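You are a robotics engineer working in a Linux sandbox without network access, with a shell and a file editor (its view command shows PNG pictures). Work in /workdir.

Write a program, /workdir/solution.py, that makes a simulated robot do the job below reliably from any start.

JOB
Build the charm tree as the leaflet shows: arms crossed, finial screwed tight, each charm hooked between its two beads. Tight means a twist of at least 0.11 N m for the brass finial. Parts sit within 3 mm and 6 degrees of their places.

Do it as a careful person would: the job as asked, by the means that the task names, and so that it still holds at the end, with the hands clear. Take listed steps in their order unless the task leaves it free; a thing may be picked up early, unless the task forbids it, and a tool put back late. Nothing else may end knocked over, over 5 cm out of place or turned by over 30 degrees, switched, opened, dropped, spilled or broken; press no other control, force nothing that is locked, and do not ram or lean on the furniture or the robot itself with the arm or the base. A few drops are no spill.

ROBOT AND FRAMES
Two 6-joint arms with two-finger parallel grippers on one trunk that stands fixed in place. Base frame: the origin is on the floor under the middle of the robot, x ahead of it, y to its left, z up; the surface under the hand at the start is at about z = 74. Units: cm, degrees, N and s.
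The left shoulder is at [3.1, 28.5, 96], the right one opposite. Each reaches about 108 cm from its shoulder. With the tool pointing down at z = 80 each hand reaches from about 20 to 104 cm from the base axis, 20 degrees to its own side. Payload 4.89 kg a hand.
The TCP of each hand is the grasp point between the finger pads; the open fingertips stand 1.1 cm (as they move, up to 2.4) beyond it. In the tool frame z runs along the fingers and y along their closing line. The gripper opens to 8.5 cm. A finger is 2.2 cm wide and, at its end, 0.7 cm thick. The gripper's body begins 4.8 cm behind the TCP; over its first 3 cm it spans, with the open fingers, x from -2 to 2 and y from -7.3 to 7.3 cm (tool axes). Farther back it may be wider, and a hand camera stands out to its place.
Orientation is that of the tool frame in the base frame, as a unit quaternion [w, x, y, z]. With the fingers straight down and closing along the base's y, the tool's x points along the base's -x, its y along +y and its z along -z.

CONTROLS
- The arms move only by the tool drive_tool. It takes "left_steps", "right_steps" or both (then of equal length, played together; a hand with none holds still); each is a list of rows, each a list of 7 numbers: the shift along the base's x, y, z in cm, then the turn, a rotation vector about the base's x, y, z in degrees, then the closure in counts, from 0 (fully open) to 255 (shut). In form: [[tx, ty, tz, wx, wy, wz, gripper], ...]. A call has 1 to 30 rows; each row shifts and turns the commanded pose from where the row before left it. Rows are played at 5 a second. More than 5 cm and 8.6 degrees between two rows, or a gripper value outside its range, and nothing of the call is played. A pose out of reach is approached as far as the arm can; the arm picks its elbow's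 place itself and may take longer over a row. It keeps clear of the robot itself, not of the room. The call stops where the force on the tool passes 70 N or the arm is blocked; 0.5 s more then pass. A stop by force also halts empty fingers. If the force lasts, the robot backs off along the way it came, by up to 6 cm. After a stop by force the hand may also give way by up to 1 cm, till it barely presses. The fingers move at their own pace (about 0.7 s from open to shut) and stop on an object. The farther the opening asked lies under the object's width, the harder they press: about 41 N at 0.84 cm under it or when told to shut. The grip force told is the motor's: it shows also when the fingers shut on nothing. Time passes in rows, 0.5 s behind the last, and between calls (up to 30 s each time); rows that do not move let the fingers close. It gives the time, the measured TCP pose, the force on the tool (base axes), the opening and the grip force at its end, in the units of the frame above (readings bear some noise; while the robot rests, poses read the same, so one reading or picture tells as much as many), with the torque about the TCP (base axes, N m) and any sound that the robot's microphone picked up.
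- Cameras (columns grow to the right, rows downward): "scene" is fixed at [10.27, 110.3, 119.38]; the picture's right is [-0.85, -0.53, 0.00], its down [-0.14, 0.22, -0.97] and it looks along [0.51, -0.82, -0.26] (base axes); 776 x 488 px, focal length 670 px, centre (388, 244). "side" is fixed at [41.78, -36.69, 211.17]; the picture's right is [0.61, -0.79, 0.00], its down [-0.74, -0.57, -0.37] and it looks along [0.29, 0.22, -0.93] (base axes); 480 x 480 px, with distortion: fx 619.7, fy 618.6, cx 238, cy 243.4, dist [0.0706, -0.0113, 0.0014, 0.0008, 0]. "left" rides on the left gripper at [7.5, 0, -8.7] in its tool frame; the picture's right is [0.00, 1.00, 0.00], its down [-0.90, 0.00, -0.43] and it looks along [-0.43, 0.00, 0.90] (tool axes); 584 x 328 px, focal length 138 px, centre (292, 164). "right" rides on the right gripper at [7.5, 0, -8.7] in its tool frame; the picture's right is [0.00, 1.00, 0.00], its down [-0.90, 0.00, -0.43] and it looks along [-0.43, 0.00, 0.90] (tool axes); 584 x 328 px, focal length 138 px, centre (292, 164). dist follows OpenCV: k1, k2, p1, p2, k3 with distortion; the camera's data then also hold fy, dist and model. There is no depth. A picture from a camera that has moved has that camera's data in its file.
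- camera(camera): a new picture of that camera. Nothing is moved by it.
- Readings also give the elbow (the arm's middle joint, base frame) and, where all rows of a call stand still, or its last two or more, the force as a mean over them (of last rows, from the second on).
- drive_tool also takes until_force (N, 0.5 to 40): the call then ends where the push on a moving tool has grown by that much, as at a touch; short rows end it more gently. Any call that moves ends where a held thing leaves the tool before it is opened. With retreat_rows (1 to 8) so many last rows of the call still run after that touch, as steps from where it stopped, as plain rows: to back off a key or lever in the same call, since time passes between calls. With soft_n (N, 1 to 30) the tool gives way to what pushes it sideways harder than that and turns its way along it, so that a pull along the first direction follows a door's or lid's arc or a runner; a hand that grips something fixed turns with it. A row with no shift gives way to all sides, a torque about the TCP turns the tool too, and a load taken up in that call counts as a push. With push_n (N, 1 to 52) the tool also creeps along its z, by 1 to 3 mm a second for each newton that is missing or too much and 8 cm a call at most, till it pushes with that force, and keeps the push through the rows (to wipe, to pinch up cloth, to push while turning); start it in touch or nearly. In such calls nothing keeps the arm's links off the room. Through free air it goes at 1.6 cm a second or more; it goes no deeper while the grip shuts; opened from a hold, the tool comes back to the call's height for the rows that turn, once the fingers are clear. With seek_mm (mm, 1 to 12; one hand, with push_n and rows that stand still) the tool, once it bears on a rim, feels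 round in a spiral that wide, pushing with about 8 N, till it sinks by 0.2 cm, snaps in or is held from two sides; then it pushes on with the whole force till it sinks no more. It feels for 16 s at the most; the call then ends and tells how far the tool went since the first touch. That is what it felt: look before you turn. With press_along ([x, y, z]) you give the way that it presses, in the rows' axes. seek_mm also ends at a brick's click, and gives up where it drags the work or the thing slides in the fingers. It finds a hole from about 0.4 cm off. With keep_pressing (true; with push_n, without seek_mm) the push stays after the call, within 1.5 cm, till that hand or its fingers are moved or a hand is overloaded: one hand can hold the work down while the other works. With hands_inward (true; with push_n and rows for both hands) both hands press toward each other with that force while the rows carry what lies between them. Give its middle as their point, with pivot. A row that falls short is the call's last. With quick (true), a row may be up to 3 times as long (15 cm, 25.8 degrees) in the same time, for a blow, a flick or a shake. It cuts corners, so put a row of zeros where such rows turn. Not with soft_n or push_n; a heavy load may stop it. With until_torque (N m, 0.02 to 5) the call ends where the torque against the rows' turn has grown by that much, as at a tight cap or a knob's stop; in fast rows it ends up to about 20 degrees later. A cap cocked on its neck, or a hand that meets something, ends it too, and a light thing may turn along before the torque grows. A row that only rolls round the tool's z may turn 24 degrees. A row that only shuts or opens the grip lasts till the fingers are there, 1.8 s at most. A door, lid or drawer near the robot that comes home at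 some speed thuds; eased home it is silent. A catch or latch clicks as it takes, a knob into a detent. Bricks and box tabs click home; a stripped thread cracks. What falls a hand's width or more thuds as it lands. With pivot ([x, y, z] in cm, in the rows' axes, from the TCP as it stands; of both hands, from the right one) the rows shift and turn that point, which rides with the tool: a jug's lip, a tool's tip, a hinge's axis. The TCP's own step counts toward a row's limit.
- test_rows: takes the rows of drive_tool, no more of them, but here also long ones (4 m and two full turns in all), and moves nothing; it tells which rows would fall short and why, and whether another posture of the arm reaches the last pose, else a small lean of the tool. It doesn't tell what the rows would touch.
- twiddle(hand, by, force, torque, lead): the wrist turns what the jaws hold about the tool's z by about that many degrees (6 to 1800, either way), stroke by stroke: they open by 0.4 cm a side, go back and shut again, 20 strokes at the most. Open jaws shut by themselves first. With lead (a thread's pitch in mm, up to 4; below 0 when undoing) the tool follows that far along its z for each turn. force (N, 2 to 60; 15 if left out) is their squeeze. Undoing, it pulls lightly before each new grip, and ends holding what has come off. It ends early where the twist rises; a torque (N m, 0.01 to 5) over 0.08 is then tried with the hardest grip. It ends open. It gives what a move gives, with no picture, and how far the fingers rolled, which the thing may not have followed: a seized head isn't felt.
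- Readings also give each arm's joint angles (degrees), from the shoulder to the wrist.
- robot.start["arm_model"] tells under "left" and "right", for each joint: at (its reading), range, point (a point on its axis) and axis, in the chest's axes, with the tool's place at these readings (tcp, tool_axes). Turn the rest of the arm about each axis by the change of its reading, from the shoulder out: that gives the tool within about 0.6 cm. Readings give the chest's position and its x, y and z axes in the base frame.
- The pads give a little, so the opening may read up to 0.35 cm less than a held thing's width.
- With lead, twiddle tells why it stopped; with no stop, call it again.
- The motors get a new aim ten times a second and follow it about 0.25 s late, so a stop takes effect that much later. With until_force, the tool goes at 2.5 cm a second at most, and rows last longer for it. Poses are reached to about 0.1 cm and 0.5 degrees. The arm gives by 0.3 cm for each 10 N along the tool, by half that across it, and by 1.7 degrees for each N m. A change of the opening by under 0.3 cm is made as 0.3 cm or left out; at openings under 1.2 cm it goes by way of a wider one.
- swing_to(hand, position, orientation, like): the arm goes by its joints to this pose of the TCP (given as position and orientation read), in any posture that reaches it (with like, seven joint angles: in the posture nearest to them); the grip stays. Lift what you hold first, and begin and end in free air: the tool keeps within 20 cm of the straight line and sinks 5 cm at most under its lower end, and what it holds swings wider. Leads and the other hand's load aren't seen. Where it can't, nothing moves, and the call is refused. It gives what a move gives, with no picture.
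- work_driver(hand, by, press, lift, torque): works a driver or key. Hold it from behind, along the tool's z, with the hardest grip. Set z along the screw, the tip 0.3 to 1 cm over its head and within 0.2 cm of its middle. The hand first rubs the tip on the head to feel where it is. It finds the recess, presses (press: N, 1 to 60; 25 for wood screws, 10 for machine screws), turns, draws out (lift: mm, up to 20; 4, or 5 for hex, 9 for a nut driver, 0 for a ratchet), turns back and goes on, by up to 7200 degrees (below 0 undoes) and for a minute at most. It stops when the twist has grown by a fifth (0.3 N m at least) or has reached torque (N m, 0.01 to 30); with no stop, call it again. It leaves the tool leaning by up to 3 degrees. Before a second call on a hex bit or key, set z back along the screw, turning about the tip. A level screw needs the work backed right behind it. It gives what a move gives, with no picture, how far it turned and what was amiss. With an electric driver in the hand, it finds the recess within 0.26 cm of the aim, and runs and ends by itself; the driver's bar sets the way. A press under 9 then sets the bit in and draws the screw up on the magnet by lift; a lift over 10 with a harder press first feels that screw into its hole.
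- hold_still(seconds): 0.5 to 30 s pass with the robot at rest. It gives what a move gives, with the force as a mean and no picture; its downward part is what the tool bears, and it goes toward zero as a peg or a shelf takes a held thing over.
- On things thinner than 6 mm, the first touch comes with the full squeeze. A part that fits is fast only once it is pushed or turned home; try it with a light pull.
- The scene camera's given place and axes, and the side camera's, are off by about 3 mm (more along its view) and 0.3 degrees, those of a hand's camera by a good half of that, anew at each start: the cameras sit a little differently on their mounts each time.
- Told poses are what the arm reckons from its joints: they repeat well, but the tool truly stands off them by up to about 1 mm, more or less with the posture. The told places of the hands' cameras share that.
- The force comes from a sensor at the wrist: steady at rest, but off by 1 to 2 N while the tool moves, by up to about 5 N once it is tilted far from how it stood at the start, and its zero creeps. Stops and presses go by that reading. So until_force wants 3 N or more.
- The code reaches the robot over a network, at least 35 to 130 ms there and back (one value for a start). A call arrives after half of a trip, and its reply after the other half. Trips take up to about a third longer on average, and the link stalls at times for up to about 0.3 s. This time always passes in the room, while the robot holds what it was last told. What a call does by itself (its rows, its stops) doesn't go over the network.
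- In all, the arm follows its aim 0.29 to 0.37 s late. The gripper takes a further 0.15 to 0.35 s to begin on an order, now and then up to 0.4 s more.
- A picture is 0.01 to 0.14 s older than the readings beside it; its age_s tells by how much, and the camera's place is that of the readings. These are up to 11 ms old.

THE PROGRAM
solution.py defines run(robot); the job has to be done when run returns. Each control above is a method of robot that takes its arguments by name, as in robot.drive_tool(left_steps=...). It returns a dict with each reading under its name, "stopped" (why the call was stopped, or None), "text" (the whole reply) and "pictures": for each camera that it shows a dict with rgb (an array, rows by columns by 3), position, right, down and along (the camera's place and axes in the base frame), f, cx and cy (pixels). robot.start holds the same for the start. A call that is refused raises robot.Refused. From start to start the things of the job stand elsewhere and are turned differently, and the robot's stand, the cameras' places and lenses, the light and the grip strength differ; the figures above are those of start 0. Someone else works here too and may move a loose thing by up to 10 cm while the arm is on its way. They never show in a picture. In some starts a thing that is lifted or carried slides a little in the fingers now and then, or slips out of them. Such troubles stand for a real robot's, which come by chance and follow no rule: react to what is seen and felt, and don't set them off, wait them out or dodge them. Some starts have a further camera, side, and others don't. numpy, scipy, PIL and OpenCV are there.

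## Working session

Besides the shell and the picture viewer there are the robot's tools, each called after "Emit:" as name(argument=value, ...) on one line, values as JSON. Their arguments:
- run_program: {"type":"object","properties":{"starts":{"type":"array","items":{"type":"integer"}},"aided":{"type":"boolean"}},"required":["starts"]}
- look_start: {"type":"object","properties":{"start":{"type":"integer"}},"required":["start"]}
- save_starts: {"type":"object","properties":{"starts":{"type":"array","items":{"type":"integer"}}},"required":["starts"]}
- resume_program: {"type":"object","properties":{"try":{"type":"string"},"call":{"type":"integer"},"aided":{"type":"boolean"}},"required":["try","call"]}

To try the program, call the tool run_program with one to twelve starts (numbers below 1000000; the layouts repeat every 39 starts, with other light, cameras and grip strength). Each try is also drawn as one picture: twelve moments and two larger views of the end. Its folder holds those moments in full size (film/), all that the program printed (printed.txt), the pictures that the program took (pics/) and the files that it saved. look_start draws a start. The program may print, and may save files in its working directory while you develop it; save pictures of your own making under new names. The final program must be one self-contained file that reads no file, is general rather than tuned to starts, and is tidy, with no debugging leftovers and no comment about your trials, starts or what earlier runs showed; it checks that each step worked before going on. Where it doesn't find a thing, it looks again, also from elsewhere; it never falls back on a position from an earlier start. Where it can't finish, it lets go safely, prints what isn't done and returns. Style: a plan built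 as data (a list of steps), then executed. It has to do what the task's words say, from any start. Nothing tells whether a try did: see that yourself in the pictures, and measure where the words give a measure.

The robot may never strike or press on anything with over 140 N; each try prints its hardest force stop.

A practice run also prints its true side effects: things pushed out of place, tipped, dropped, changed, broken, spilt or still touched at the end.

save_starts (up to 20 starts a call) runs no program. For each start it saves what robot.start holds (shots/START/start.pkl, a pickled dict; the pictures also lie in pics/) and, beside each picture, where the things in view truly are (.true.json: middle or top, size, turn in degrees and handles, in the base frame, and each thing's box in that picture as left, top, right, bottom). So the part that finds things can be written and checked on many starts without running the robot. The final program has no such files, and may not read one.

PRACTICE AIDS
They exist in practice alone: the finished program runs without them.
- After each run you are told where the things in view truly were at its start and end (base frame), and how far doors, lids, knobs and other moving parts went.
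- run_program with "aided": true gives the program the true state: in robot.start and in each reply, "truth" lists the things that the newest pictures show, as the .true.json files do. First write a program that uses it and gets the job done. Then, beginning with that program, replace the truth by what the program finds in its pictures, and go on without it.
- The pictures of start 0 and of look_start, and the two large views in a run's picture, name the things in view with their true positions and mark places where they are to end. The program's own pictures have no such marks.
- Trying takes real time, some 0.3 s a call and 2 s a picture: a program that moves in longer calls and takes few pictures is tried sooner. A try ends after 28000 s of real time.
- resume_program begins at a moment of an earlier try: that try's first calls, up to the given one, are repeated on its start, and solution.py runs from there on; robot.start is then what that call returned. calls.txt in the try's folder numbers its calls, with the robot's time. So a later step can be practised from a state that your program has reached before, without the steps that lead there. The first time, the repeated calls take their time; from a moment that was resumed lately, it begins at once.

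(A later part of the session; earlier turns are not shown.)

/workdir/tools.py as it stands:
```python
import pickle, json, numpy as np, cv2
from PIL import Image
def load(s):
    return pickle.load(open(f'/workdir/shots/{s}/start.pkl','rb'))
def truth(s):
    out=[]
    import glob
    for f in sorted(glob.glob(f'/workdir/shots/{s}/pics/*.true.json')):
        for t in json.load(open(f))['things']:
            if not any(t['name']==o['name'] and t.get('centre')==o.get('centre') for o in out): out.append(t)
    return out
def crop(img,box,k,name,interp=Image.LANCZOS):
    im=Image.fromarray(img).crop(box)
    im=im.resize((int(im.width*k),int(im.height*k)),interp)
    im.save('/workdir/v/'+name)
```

View /workdir/v/a.png

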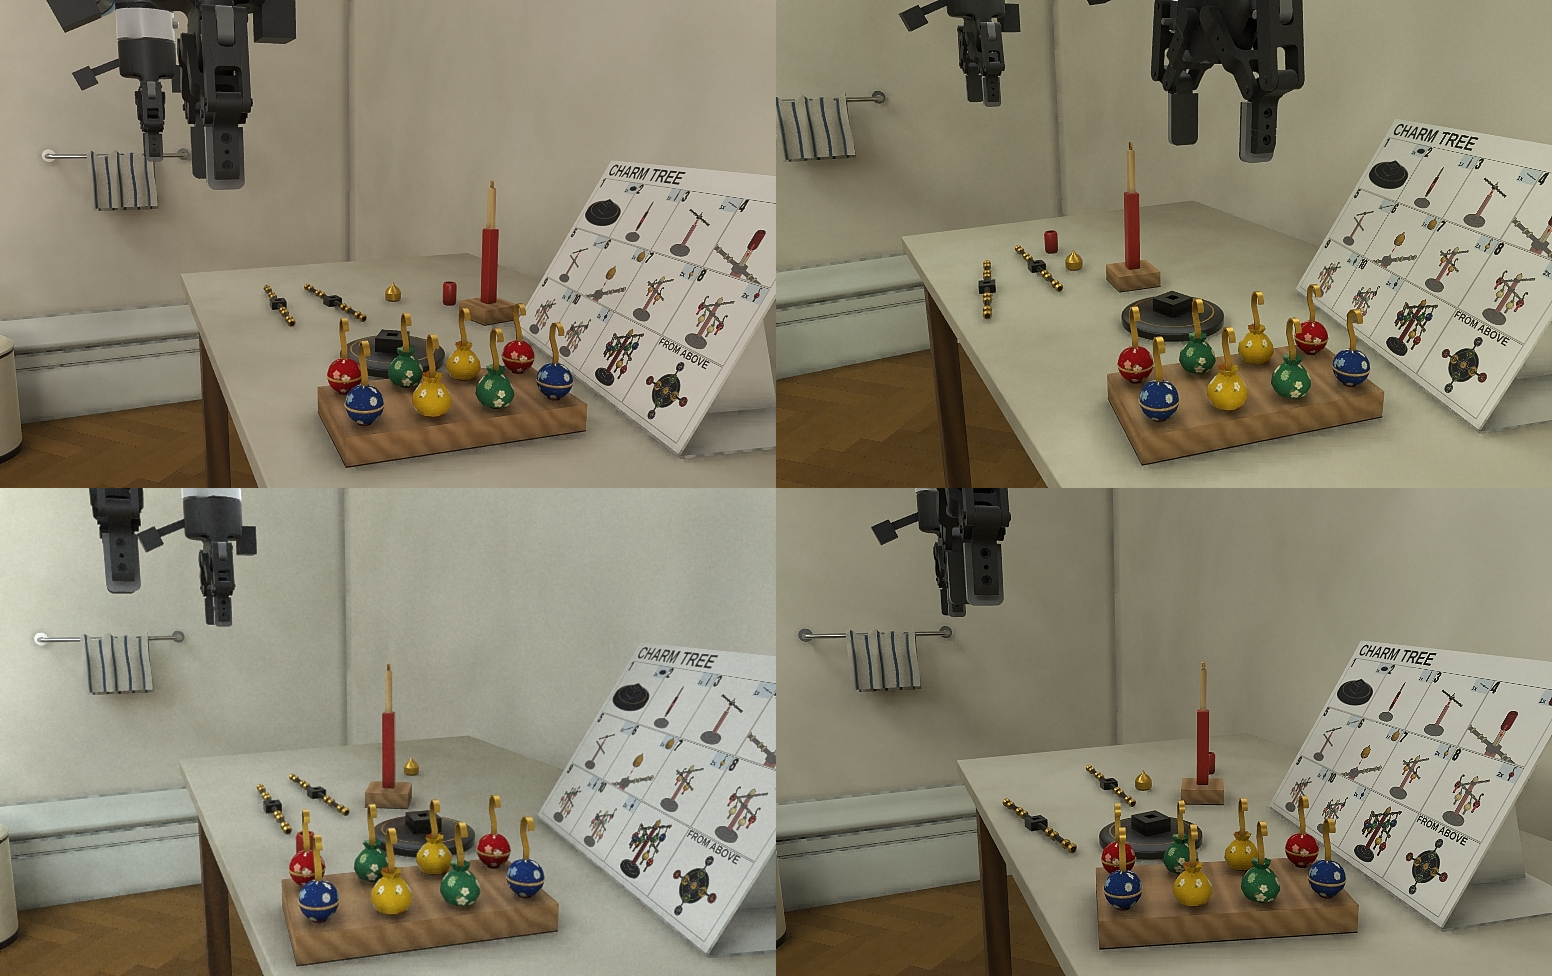

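View /workdir/v/c9.png

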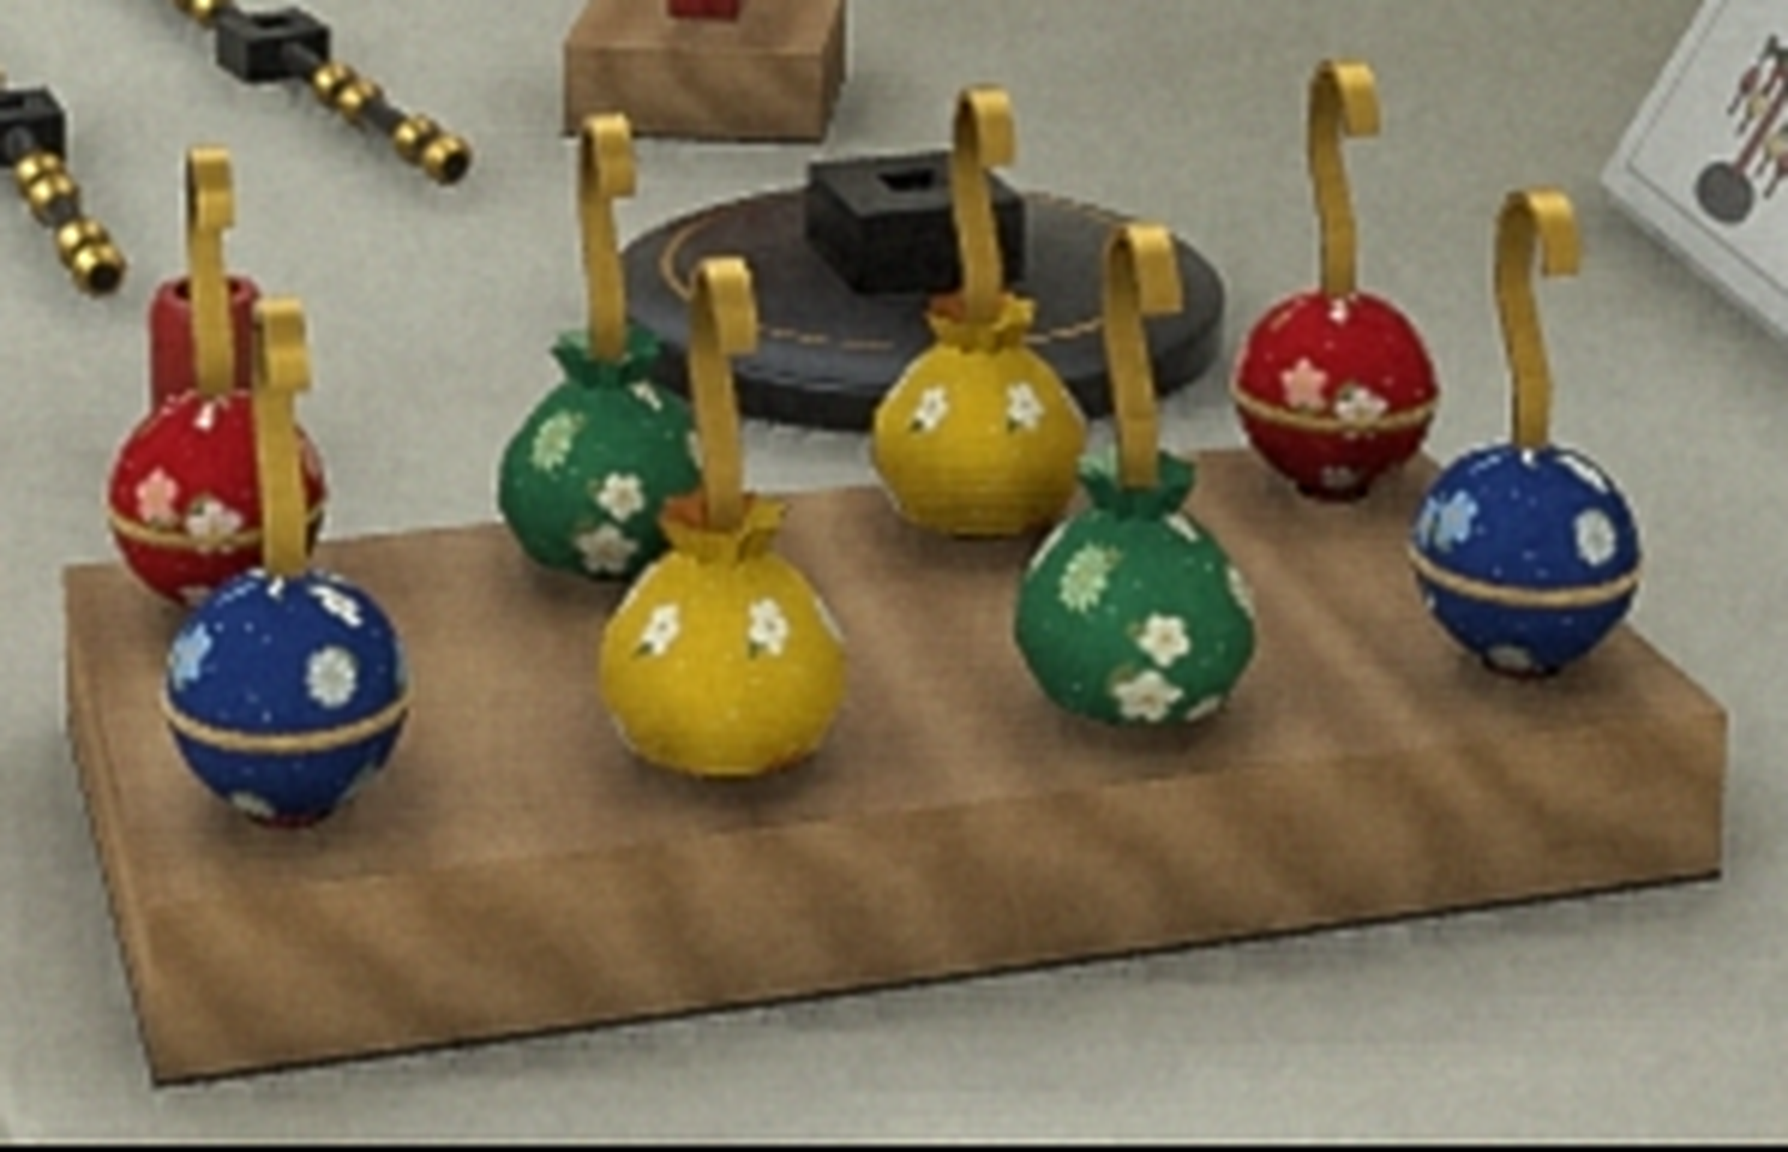

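```bash
cd /workdir; cat > explib.py <<'E'
import numpy as np, pickle, cv2
from scipy.spatial.transform import Rotation as Rot
def q2R(q): return Rot.from_quat([q[1],q[2],q[3],q[0]]).as_matrix()
def R2q(R):
    q=Rot.from_matrix(R).as_quat(); return [float(q[3]),float(q[0]),float(q[1]),float(q[2])]
def Rz(a): return Rot.from_euler('z',a,degrees=True).as_matrix()
def Ry(a): return Rot.from_euler('y',a,degrees=True).as_matrix()
def Rx(a): return Rot.from_euler('x',a,degrees=True).as_matrix()
DOWN=np.diag([-1.,1,-1])
def ori(yaw=0,tilt=0,roll=0): return Rz(yaw)@Ry(-tilt)@DOWN@Rz(roll)
CAMP=np.array([7.5,0,-8.7])
class X:
    def __init__(s,robot):
        s.r=robot; s.last=robot.start; s.g={'left':0,'right':0}; s.n=0
        s.cmd={h:s.pose(h) for h in s.g}
    def pose(s,h): return np.array(s.last[h+'_position']),q2R(s.last[h+'_orientation'])
    def go(s,h,p=None,R=None,g=None,step=4.,turn=7.,hold=0,**kw):
        p0,R0=s.cmd[h]
        p=p0 if p is None else np.array(p,float); R=R0 if R is None else R
        if g is not None: s.g[h]=g
        rv=Rot.from_matrix(R@R0.T).as_rotvec(degrees=True); d=p-p0
        n=int(max(1,np.ceil(np.linalg.norm(d)/step),np.ceil(np.linalg.norm(rv)/turn)))
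        rows=[[*map(float,d/n),*map(float,rv/n),s.g[h]] for _ in range(n)]+[[0,0,0,0,0,0,s.g[h]]]*hold
        while rows:
            s.last=s.r.drive_tool(**{h+'_steps':rows[:30]},**kw); rows=rows[30:]
            if s.last['stopped']: break
        s.cmd[h]=(p,R) if not s.last['stopped'] else s.pose(h)
        s.show(h,p,R)
        return s.last
    def show(s,h,p=None,R=None):
        a,b=s.pose(h)
        e='' if p is None else f' err {np.round(a-p,2)} {np.round(Rot.from_matrix(b@R.T).as_rotvec(degrees=True),1)}'
        print(f"t={s.last['time']} {h} {a}{e} F {s.last[h+'_wrist_force']} T {s.last[h+'_wrist_torque']} w {s.last[h+'_grip_width']} gf {s.last[h+'_gripper_force']} q {s.last[h+'_joint angles']} stop={s.last['stopped']} pics={list(s.last.get('pictures',{}))}")
    def snap(s,c,name):
        r=s.r.camera(camera=c)
        pickle.dump(r,open(name+'.pkl','wb'))
        return r
    def look(s,h,cam,yaw,tilt,name,roll=0):
        R=ori(yaw,tilt,roll); s.go(h,np.array(cam)-R@CAMP,R); return s.snap(h,name)
E
cat > body.py <<'E'
def run(robot):
    x=X(robot)
    print(robot.start.keys())
    r=x.go('right',[60,-38,112]); print(r['text']); print(r.keys())
    x.go('left',[55,30,112])
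    # leaflet
    x.look('right',[75,-28,108],0,20,'l0')
    x.look('right',[90,-24,100],0,30,'l1')
    r=x.look('right',[92,-30,96],0,35,'l2'); print(r['text']); print(r.keys())
    x.go('right',[62,-30,108],ori(0,0))
    x.look('right',[55,-21,100],0,20,'c0')
    x.look('right',[50,-24.5,88],0,50,'c1')
    x.look('right',[54,-24.5,86],0,80,'c2')
    x.go('right',[55,-38,112],ori(0,0))
    x.look('left',[62,27,88],0,0,'a0')
    x.go('left',[62,27,105],ori(0,0))
    x.look('left',[70,5,92],0,0,'f0')
    x.look('left',[76,-1,90],0,0,'f1')
    x.go('left',[66,12,100],ori(0,0))
    x.look('left',[72,12.2,90],0,0,'s0')
    x.go('left',[66,12,100],ori(0,0))
    x.look('left',[70,13.2,102],0,45,'m0')
    x.look('left',[76,13.2,109],0,20,'m1')
    x.go('left',[66,29,105],ori(0,0))
    x.look('left',[92,29.1,87],0,35,'n0')
E
cat explib.py body.py > solution.py
```

```text
(no output)
```

Emit:
run_program(starts=[0], aided=true)

```text
start 0: the program ran to its end; ended at 47 s after 34 calls; force stops 0; side effects: none; picture: runs/003_start0/film.png
truly, at the start (base frame, cm): round black foot middle [82.2, -1.1, 75.8], turned -90.0 degrees; red mast middle [87.4, 13.2, 85.8], turned -62.0 degrees; beaded arm middle [69.3, 27.1, 74.7], turned -95.0 degrees; beaded arm middle [84.3, 32.4, 74.7], turned -104.0 degrees; red spacer middle [78.8, 12.2, 76.0], turned 34.0 degrees; yellow pouch charm middle [78.1, -14.2, 79.9], turned -83.0 degrees; yellow pouch charm middle [72.1, -23.0, 79.9], turned -83.0 degrees; red ball charm middle [64.2, -15.8, 79.9], turned -83.0 degrees; red ball charm middle [85.1, -13.3, 79.9], turned -83.0 degrees; green pouch charm middle [79.1, -22.1, 79.9], turned -83.0 degrees; green pouch charm middle [71.2, -15.0, 79.9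], turned -83.0 degrees; blue ball charm middle [65.2, -23.8, 79.9], turned -83.0 degrees; blue ball charm middle [86.0, -21.3, 79.9], turned -83.0 degrees; brass finial middle [103.8, 29.1, 75.7], turned -91.0 degrees; mast block middle [87.4, 13.2, 75.3], turned -62.0 degrees; charm block middle [75.1, -18.6, 75.5], turned -83.0 degrees
truly, at the end (base frame, cm): round black foot middle [82.2, -1.1, 75.8], turned -90.0 degrees; red mast middle [87.4, 13.2, 85.8], turned -62.0 degrees; beaded arm middle [69.3, 27.1, 74.7], turned -95.0 degrees; beaded arm middle [84.3, 32.4, 74.7], turned -104.0 degrees; red spacer middle [78.8, 12.2, 76.0], turned 34.0 degrees; yellow pouch charm middle [78.1, -14.2, 79.9], turned -83.0 degrees; yellow pouch charm middle [72.1, -23.0, 79.9], turned -83.0 degrees; red ball charm middle [64.2, -15.8, 79.9], turned -83.0 degrees; red ball charm middle [85.1, -13.3, 79.9], turned -83.0 degrees; green pouch charm middle [79.1, -22.1, 79.9], turned -83.0 degrees; green pouch charm middle [71.2, -15.0, 79.9], turned -83.0 degrees; blue ball charm middle [65.2, -23.8, 79.9], turned -83.0 degrees; blue ball charm middle [86.0, -21.3, 79.9], turned -83.0 degrees; brass finial middle [103.8, 29.1, 75.7], turned -91.0 degrees; mast block middle [87.4, 13.2, 75.3], turned -62.0 degrees
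.8] stop=None pics=[]
t=19.1 right [ 63.83 -24.52  91.97] err [-0.04 -0.02  0.09] [0.2 0.4 0.1] F [2.1, 3.1, 3.9] T [-0.14, 0.52, -0.41] w 8.51 gf 0.2 q [6.6, 46.0, 0.0, 129.0, 254.6, 96.3, 1.4] stop=None pics=[]
t=22.4 right [ 54.94 -37.95 112.06] err [-0.06  0.05  0.06] [-0.1 -0.3  0.1] F [0.4, 0.9, 0.0] T [-0.13, 0.05, -0.03] w 8.51 gf 0.1 q [-11.1, -2.7, 0.0, 95.9, 93.5, 90.0, -11.2] stop=None pics=[]
t=24.9 left [69.48 26.97 79.34] err [-0.02 -0.03  0.04] [0.  0.2 0.1] F [0.0, -0.6, 0.2] T [0.05, 0.02, 0.01] w 8.51 gf 0.1 q [1.5, 36.4, 0.0, 96.5, 132.6, 90.0, 1.6] stop=None pics=[]
t=27.0 left [ 61.94  27.02 105.02] err [-0.06  0.02  0.02] [0.  0.  0.1] F [-0.1, 0.1, -0.2] T [0.0, 0.0, 0.03] w 8.51 gf 0.1 q [1.6, 10.9, 0.0, 91.6, 102.6, 90.0, 1.7] stop=None pics=[]
t=30.4 left [77.46  5.11 83.33] err [-0.04  0.11  0.03] [0.  0.  0.1] F [-0.1, -0.3, -0.1] T [0.03, 0.03, 0.02] w 8.51 gf 0.0 q [17.7, 51.2, 0.0, 61.4, 112.6, 90.0, 17.8] stop=None pics=[]
t=31.7 left [83.42 -0.89 81.29] err [-0.08  0.11 -0.01] [0.1 0.2 0.1] F [-0.1, 0.2, -0.4] T [-0.05, 0.02, 0.02] w 8.51 gf 0.0 q [20.3, 66.7, 0.0, 33.9, 100.4, 90.1, 20.4] stop=None pics=[]
t=35.0 left [ 66.01  12.01 100.06] err [0.01 0.01 0.06] [0.  0.1 0.1] F [0.3, -0.1, 0.0] T [0.0, 0.06, 0.02] w 8.51 gf 0.0 q [15.0, 24.9, 0.0, 80.2, 105.1, 90.0, 15.1] stop=None pics=[]
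t=36.8 left [79.46 12.17 81.32] err [-0.04 -0.03  0.02] [0.  0.2 0.1] F [-0.1, 0.2, 0.3] T [-0.04, -0.02, 0.03] w 8.51 gf 0.1 q [12.4, 51.0, 0.0, 65.1, 115.9, 90.0, 12.5] stop=None pics=[]
t=38.8 left [ 65.94  12.   100.02] err [-0.06  0.    0.02] [ 0.  -0.1  0.1] F [0.6, -0.3, -0.3] T [0.04, 0.1, 0.0] w 8.51 gf 0.2 q [15.1, 24.8, 0.0, 80.5, 105.4, 90.0, 15.2] stop=None pics=[]
t=40.8 left [ 81.45  13.23 101.19] err [-0.01  0.03  0.04] [-0.2  0.1  0.2] F [1.8, 0.1, -2.9] T [-0.06, -0.06, -0.09] w 8.51 gf 0.1 q [14.3, 32.7, 0.0, 88.6, 165.2, 100.0, 10.4] stop=None pics=[]
t=42.4 left [ 85.99  13.18 103.39] err [-0.03 -0.02  0.  ] [ 0.2  0.2 -0.2] F [1.0, 0.5, -1.1] T [-0.07, 0.1, -0.05] w 8.51 gf 0.1 q [11.9, 41.0, 0.0, 56.6, 117.0, 94.1, 11.0] stop=None pics=[]
t=44.5 left [ 65.97  29.   104.97] err [-0.03  0.   -0.03] [ 0.  -0.5  0. ] F [0.2, 0.1, 0.0] T [0.0, 0.03, 0.03] w 8.51 gf 0.1 q [-0.4, 15.4, 0.0, 86.1, 101.9, 90.0, -0.4] stop=None pics=[]
t=47.4 left [103.05  29.1   84.27] err [-0.08  0.    0.09] [0.  0.2 0. ] F [1.2, 0.1, -1.5] T [-0.04, 0.04, -0.06] w 8.51 gf 0.2 q [-0.4, 65.8, 0.0, 46.8, 147.4, 89.8, -0.3] stop=None pics=[]
```

```bash
cd /workdir; ls runs/003_start0 runs/003_start0/pics | head -90 | tr '\n' ' '; head -c 2500 runs/003_start0/printed.txt; head -20 runs/003_start0/calls.txt
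```

```text
runs/003_start0: a0.pkl c0.pkl c1.pkl c2.pkl calls.txt f0.pkl f1.pkl film film.png l0.pkl l1.pkl l2.pkl m0.pkl m1.pkl n0.pkl pics printed.txt s0.pkl solution.py  runs/003_start0/pics: 000_left.json 000_left.png 000_right.json 000_right.png 000_scene.json 000_scene.png 000_side.json 000_side.png 005_right.json 005_right.png 007_right.json 007_right.png 009_right.json 009_right.png 013_right.json 013_right.png 015_right.json 015_right.png 018_right.json 018_right.png 022_left.json 022_left.png 026_left.json 026_left.png 028_left.json 028_left.png 032_left.json 032_left.png 035_left.json 035_left.png 038_left.json 038_left.png 042_left.json 042_left.png dict_keys(['stopped', 'text', 'time', 'left_position', 'left_orientation', 'left_wrist_force', 'left_wrist_torque', 'left_grip_width', 'left_gripper_force', 'left_joint angles', 'left_elbow', 'right_position', 'right_orientation', 'right_wrist_force', 'right_wrist_torque', 'right_grip_width', 'right_gripper_force', 'right_joint angles', 'right_elbow', 'chest position', 'chest axes', 'truth', 'pictures', 'arm_model'])
t=1.5 right [ 59.97 -37.99 111.99] err [-0.03  0.01 -0.01] [0. 0. 0.] F [0.6, 0.4, 0.1] T [-0.07, 0.08, -0.01] w 8.51 gf 0.0 q [-10.0, 4.5, 0.0, 88.7, 93.2, 90.1, -10.1] stop=None pics=[]
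time: 1.5
left_position: [64.51, 15.73, 105.02]
left_orientation: [-0.001, -0.001, 1.0, 0.0]
left_wrist_force: [0.2, -0.1, -0.4]
left_wrist_torque: [0.01, 0.05, 0.0]
left_grip_width: 8.51
left_gripper_force: 0.0
left_joint angles: [12.1, 19.4, 0.0, 80.6, 100.0, 90.0, 12.2]
left_elbow: [19.69, 38.31, 136.08]
right_position: [59.97, -37.99, 111.99]
right_orientation: [0.0, -0.001, 1.0, -0.001]
right_wrist_force: [0.6, 0.4, 0.1]
right_wrist_torque: [-0.07, 0.08, -0.01]
right_grip_width: 8.51
right_gripper_force: 0.0
right_joint angles: [-10.0, 4.5, 0.0, 88.7, 93.2, 90.1, -10.1]
right_elbow: [9.4, -41.91, 138.39]
right joints allow a turn about the tool's z of: [180.0, -160.0]
chest position: [-0.01, 0.01, 96.0]
chest axes: [[1.0, 0.0, 0.0], [0.0, 1.0, 0.0], [0.0, 0.0, 1.0]]
dict_keys(['stopped', 'text', 'time', 'left_position', 'left_orientation', 'left_wrist_force', 'left_wrist_torque', 'left_grip_width', 'left_gripper_force', 'left_joint angles', 'left_elbow', 'right_position', 'right_orientation', 'right_wrist_force', 'right_wrist_torque', 'right_grip_width', 'right_gripper_force', 'right_joint angles', 'right_elbow', "right joints allow a turn about the tool's z of", 'chest position', 'chest axes', 'truth', 'pictures'])
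t=3.2 left [ 54.96  30.01 111.96] err [-0.04  0.01 -0.04] [-0.2 -0.2  0. ] F [0.2, -0.1, 0.0] T [0.02, 0.05, 0.02] w 8.51 gf 0.1 q [-1.7, -0.8, 0.0, 94.2, 93.5, 89.8, -1.6] stop=None pics=[]
t=5.5 right [ 84.97 -28.01 102.43] err [-0.05 -0.01  0.04] [-0.1  0.3 -0. ] F [0.9, 1.5, 1.0] T [-0.21, 0.15, -0.04] w 8.51 gf 0.0 q [0.5, 33.6, 0.0, 70.6, 123.9, 90.3, 0.5] stop=None pics=[]
t=8.1 right [100.86 -24.1   96.32] err [ 0.01 -0.1   0.1 ] [ 0.  -0.  -0.1] F [1.1, 2.0, 1.7] T [-0.27, 0.24, -0.12] w 8.51 gf 0.0 q [3.1, 58.3, 0.0, 40.5, 128.8, 91.6, 2.8] stop=None pics=[]
t=10.1 right [103.12 -29.95  93.17] err [-0.01  0.05 -0.01] [ 0.3 -0.  -0.11 1.5 s drive_tool
2 3.2 s drive_tool
3 5.5 s drive_tool
4 5.5 s camera
5 8.1 s drive_tool
6 8.2 s camera
7 10.1 s drive_tool
8 10.2 s camera
9 13.1 s drive_tool
10 15.7 s drive_tool
11 15.7 s camera
12 17.4 s drive_tool
13 17.4 s camera
14 19.1 s drive_tool
15 19.1 s camera
16 22.4 s drive_tool
17 24.9 s drive_tool
18 24.9 s camera
19 27.0 s drive_tool
20 30.4 s drive_tool
```

```bash
cd /workdir; cat >> tools.py <<'E'
def pk(run,name):
    import glob
    d=glob.glob(f'/workdir/runs/{run:03d}_*')[0]
    r=pickle.load(open(f'{d}/{name}.pkl','rb'))
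    return list(r['pictures'].values())[0], r
def sheet(ims,cols,name,k=1):
    ims=[Image.fromarray(i) if isinstance(i,np.ndarray) else i for i in ims]
    ims=[i.resize((int(i.width*k),int(i.height*k)),Image.LANCZOS) for i in ims]
    w=max(i.width for i in ims);h=max(i.height for i in ims)
    W=Image.new('RGB',(w*cols,h*((len(ims)+cols-1)//cols)))
    for i,im in enumerate(ims): W.paste(im,((i%cols)*w,(i//cols)*h))
    W.save('/workdir/v/'+name)
E
python3 -c "
from tools import *
sheet([pk(3,n)[0]['rgb'] for n in 'l0 l1 l2 c0 c1 c2 a0 f0 f1 s0 m0 m1'.split()],3,'a.png')
"
```

```text
(no output)
```

View /workdir/v/a.png

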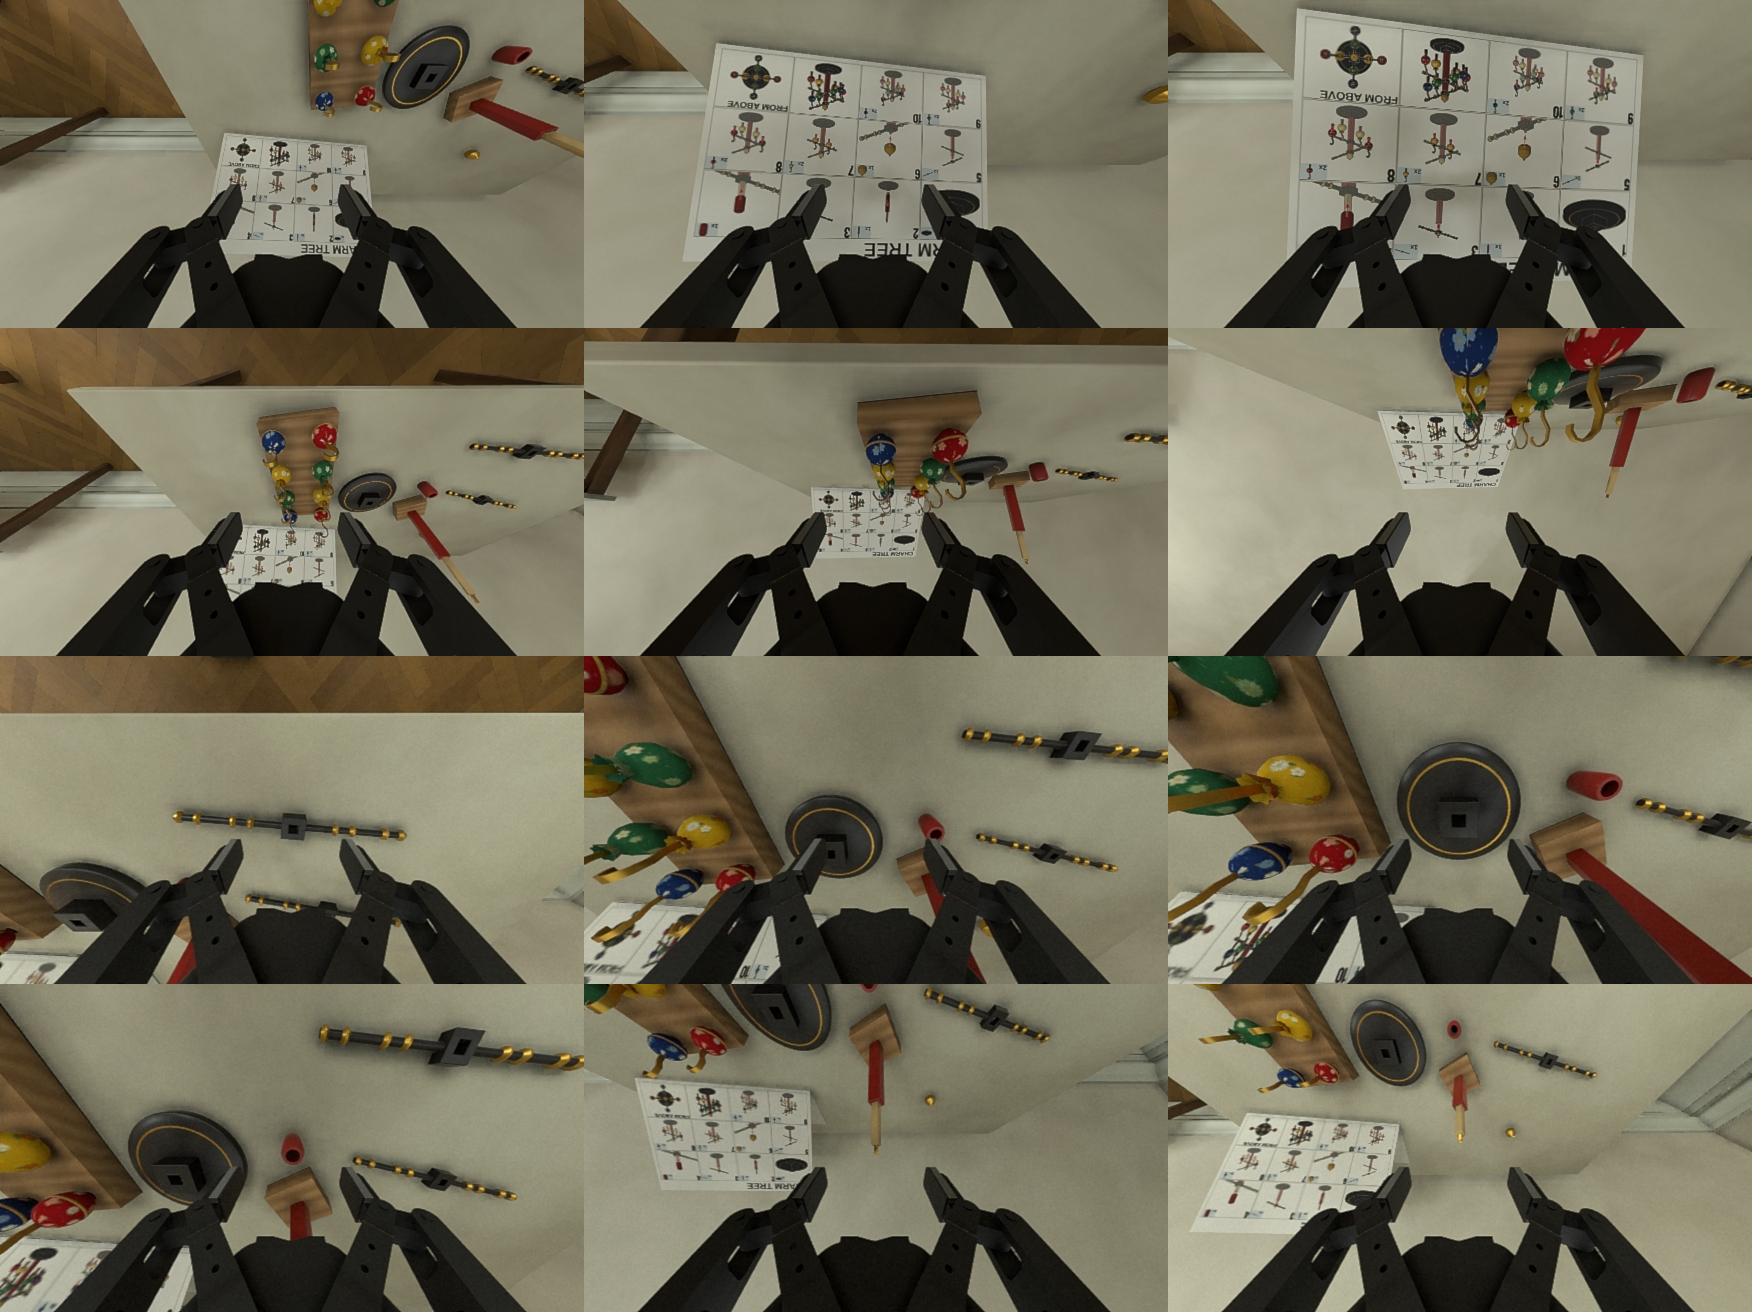

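```bash
cd /workdir; python3 -c "
from tools import *
im=pk(3,'l2')[0]['rgb'][::-1,::-1].copy()
crop(im,(105,135,465,325),5,'a.png')
a=Image.fromarray(pk(3,'c2')[0]['rgb'][::-1,::-1].copy()).crop((90,150,340,328))
b=Image.fromarray(pk(3,'f1')[0]['rgb']).crop((220,70,470,248))
c=Image.fromarray(pk(3,'a0')[0]['rgb']).crop((165,80,415,258))
d=Image.fromarray(pk(3,'n0')[0]['rgb']).crop((165,80,415,258))
sheet([a,b,c,d],2,'b.png',3.5)
"
```

```text
(no output)
```

View /workdir/v/a.png

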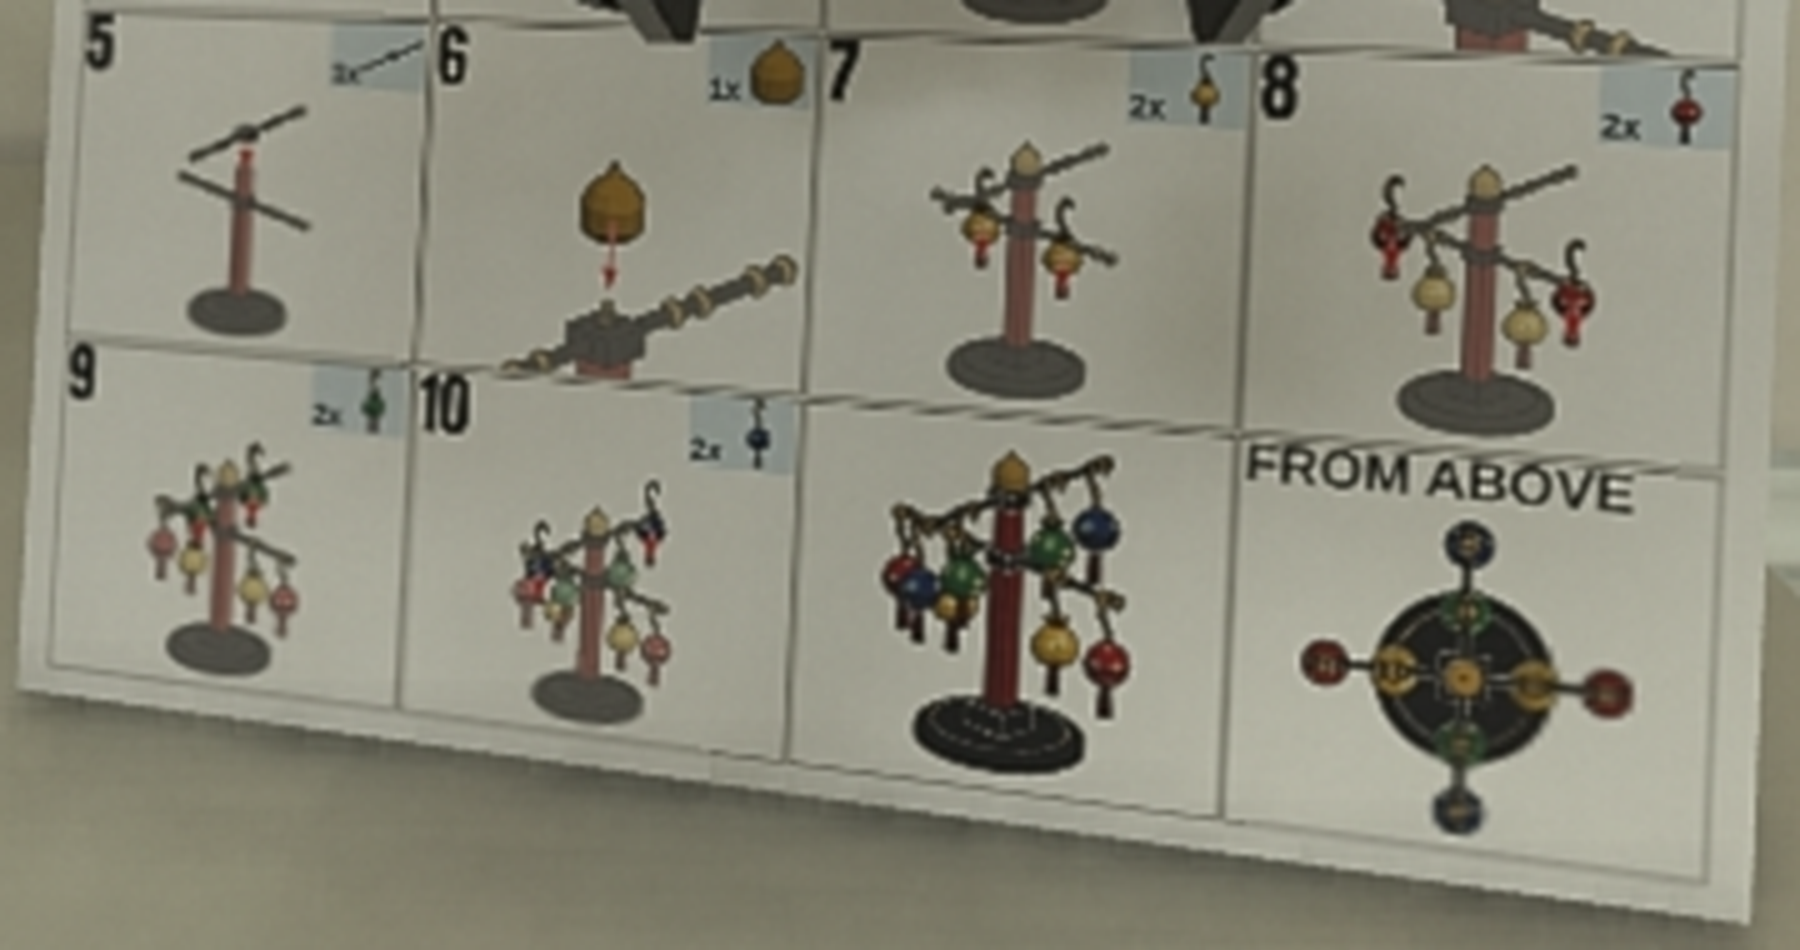

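View /workdir/v/b.png

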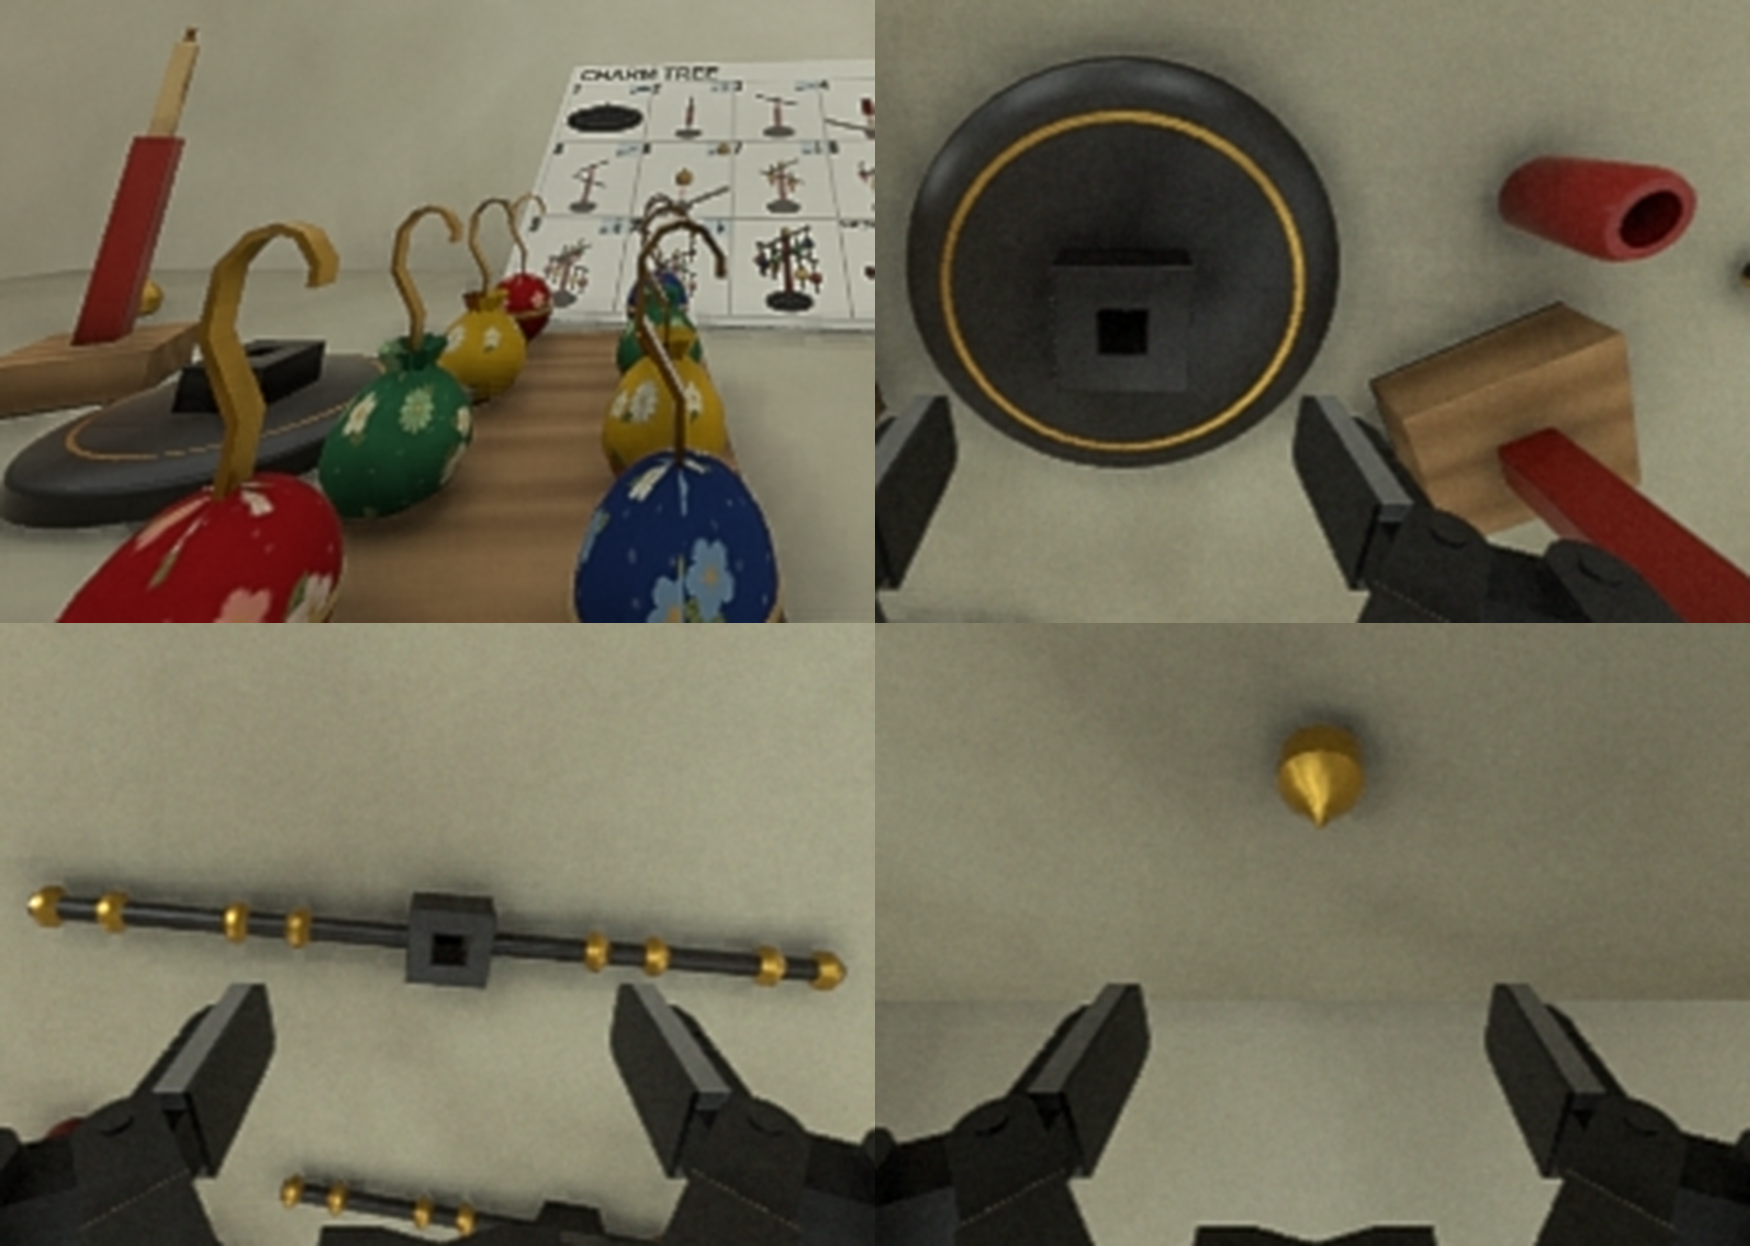

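```bash
cd /workdir
cat > body.py <<'E'
def T(x,name,k=0,cam='scene',fresh=False):
    if fresh: x.tr=x.r.camera(camera=cam)['truth']
    return [t for t in x.tr if t['name']==name][k]
def rep(x,*names):
    x.tr=x.r.camera(camera='side')['truth']
    for t in x.tr:
        if t['name'] in names: print('   TRUE',{k:v for k,v in t.items() if k not in('box',)})
def run(robot):
    x=X(robot); x.tr=robot.start['truth']
    L='left'
    x.go('right',[55,-38,112])
    # gripper calibration pictures
    x.go(L,[62,10,100])
    for g in (0,60,120,180,220,255):
        x.go(L,g=g,hold=5); x.snap(L,f'g{g}')
    x.go(L,g=0,hold=3)
    f=T(x,'round black foot'); c=np.array(f['centre'])
    R=ori(f['yaw']-90)
    x.go(L,[c[0],c[1],86],R,g=60); x.snap(L,'foot0')
    x.go(L,[c[0],c[1],78.4],R)
    x.go(L,g=255,hold=5); x.snap(L,'foot1')
    print(robot.hold_still(seconds=1)['left_wrist_force'])
    x.go(L,[c[0],c[1],79.4],R,hold=4)
    print(robot.hold_still(seconds=1)['left_wrist_force'])
    rep(x,'round black foot')
    x.go(L,[c[0]+2,c[1]+6,79.4],ori(45),step=1,hold=2)
    x.go(L,[c[0]+2,c[1]+6,78.0],until_force=3,step=.3)
    x.go(L,g=60,hold=4)
    x.go(L,[c[0]+2,c[1]+6,100])
    x.go(L,[66,18,100],ori(8,45))
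    rep(x,'round black foot','red mast')
    m=T(x,'red mast'); c=np.array(m['centre']); R=ori(m['yaw']+90,45)
    p=np.array([c[0],c[1],85.])
    x.go(L,p-R[:,2]*8,R,g=100); x.snap(L,'mast0')
    x.go(L,p,R); x.go(L,g=255,hold=5); x.snap(L,'mast1')
    x.go(L,p+[0,0,1],step=.3,hold=3)
    x.go(L,p+[0,0,8],step=1,hold=3); x.snap(L,'mast2')
    rep(x,'red mast','mast block')
    x.go(L,[72,5,96],ori(45-90,45),hold=3); x.snap(L,'mast3')
    rep(x,'red mast','round black foot')
    x.look('right',[66,-10,92],70,60,'mast4')
    x.look('right',[68,-6,88],70,40,'mast5')
    x.snap('scene','mast6')
E
cat explib.py body.py > solution.py
```

```text
(no output)
```

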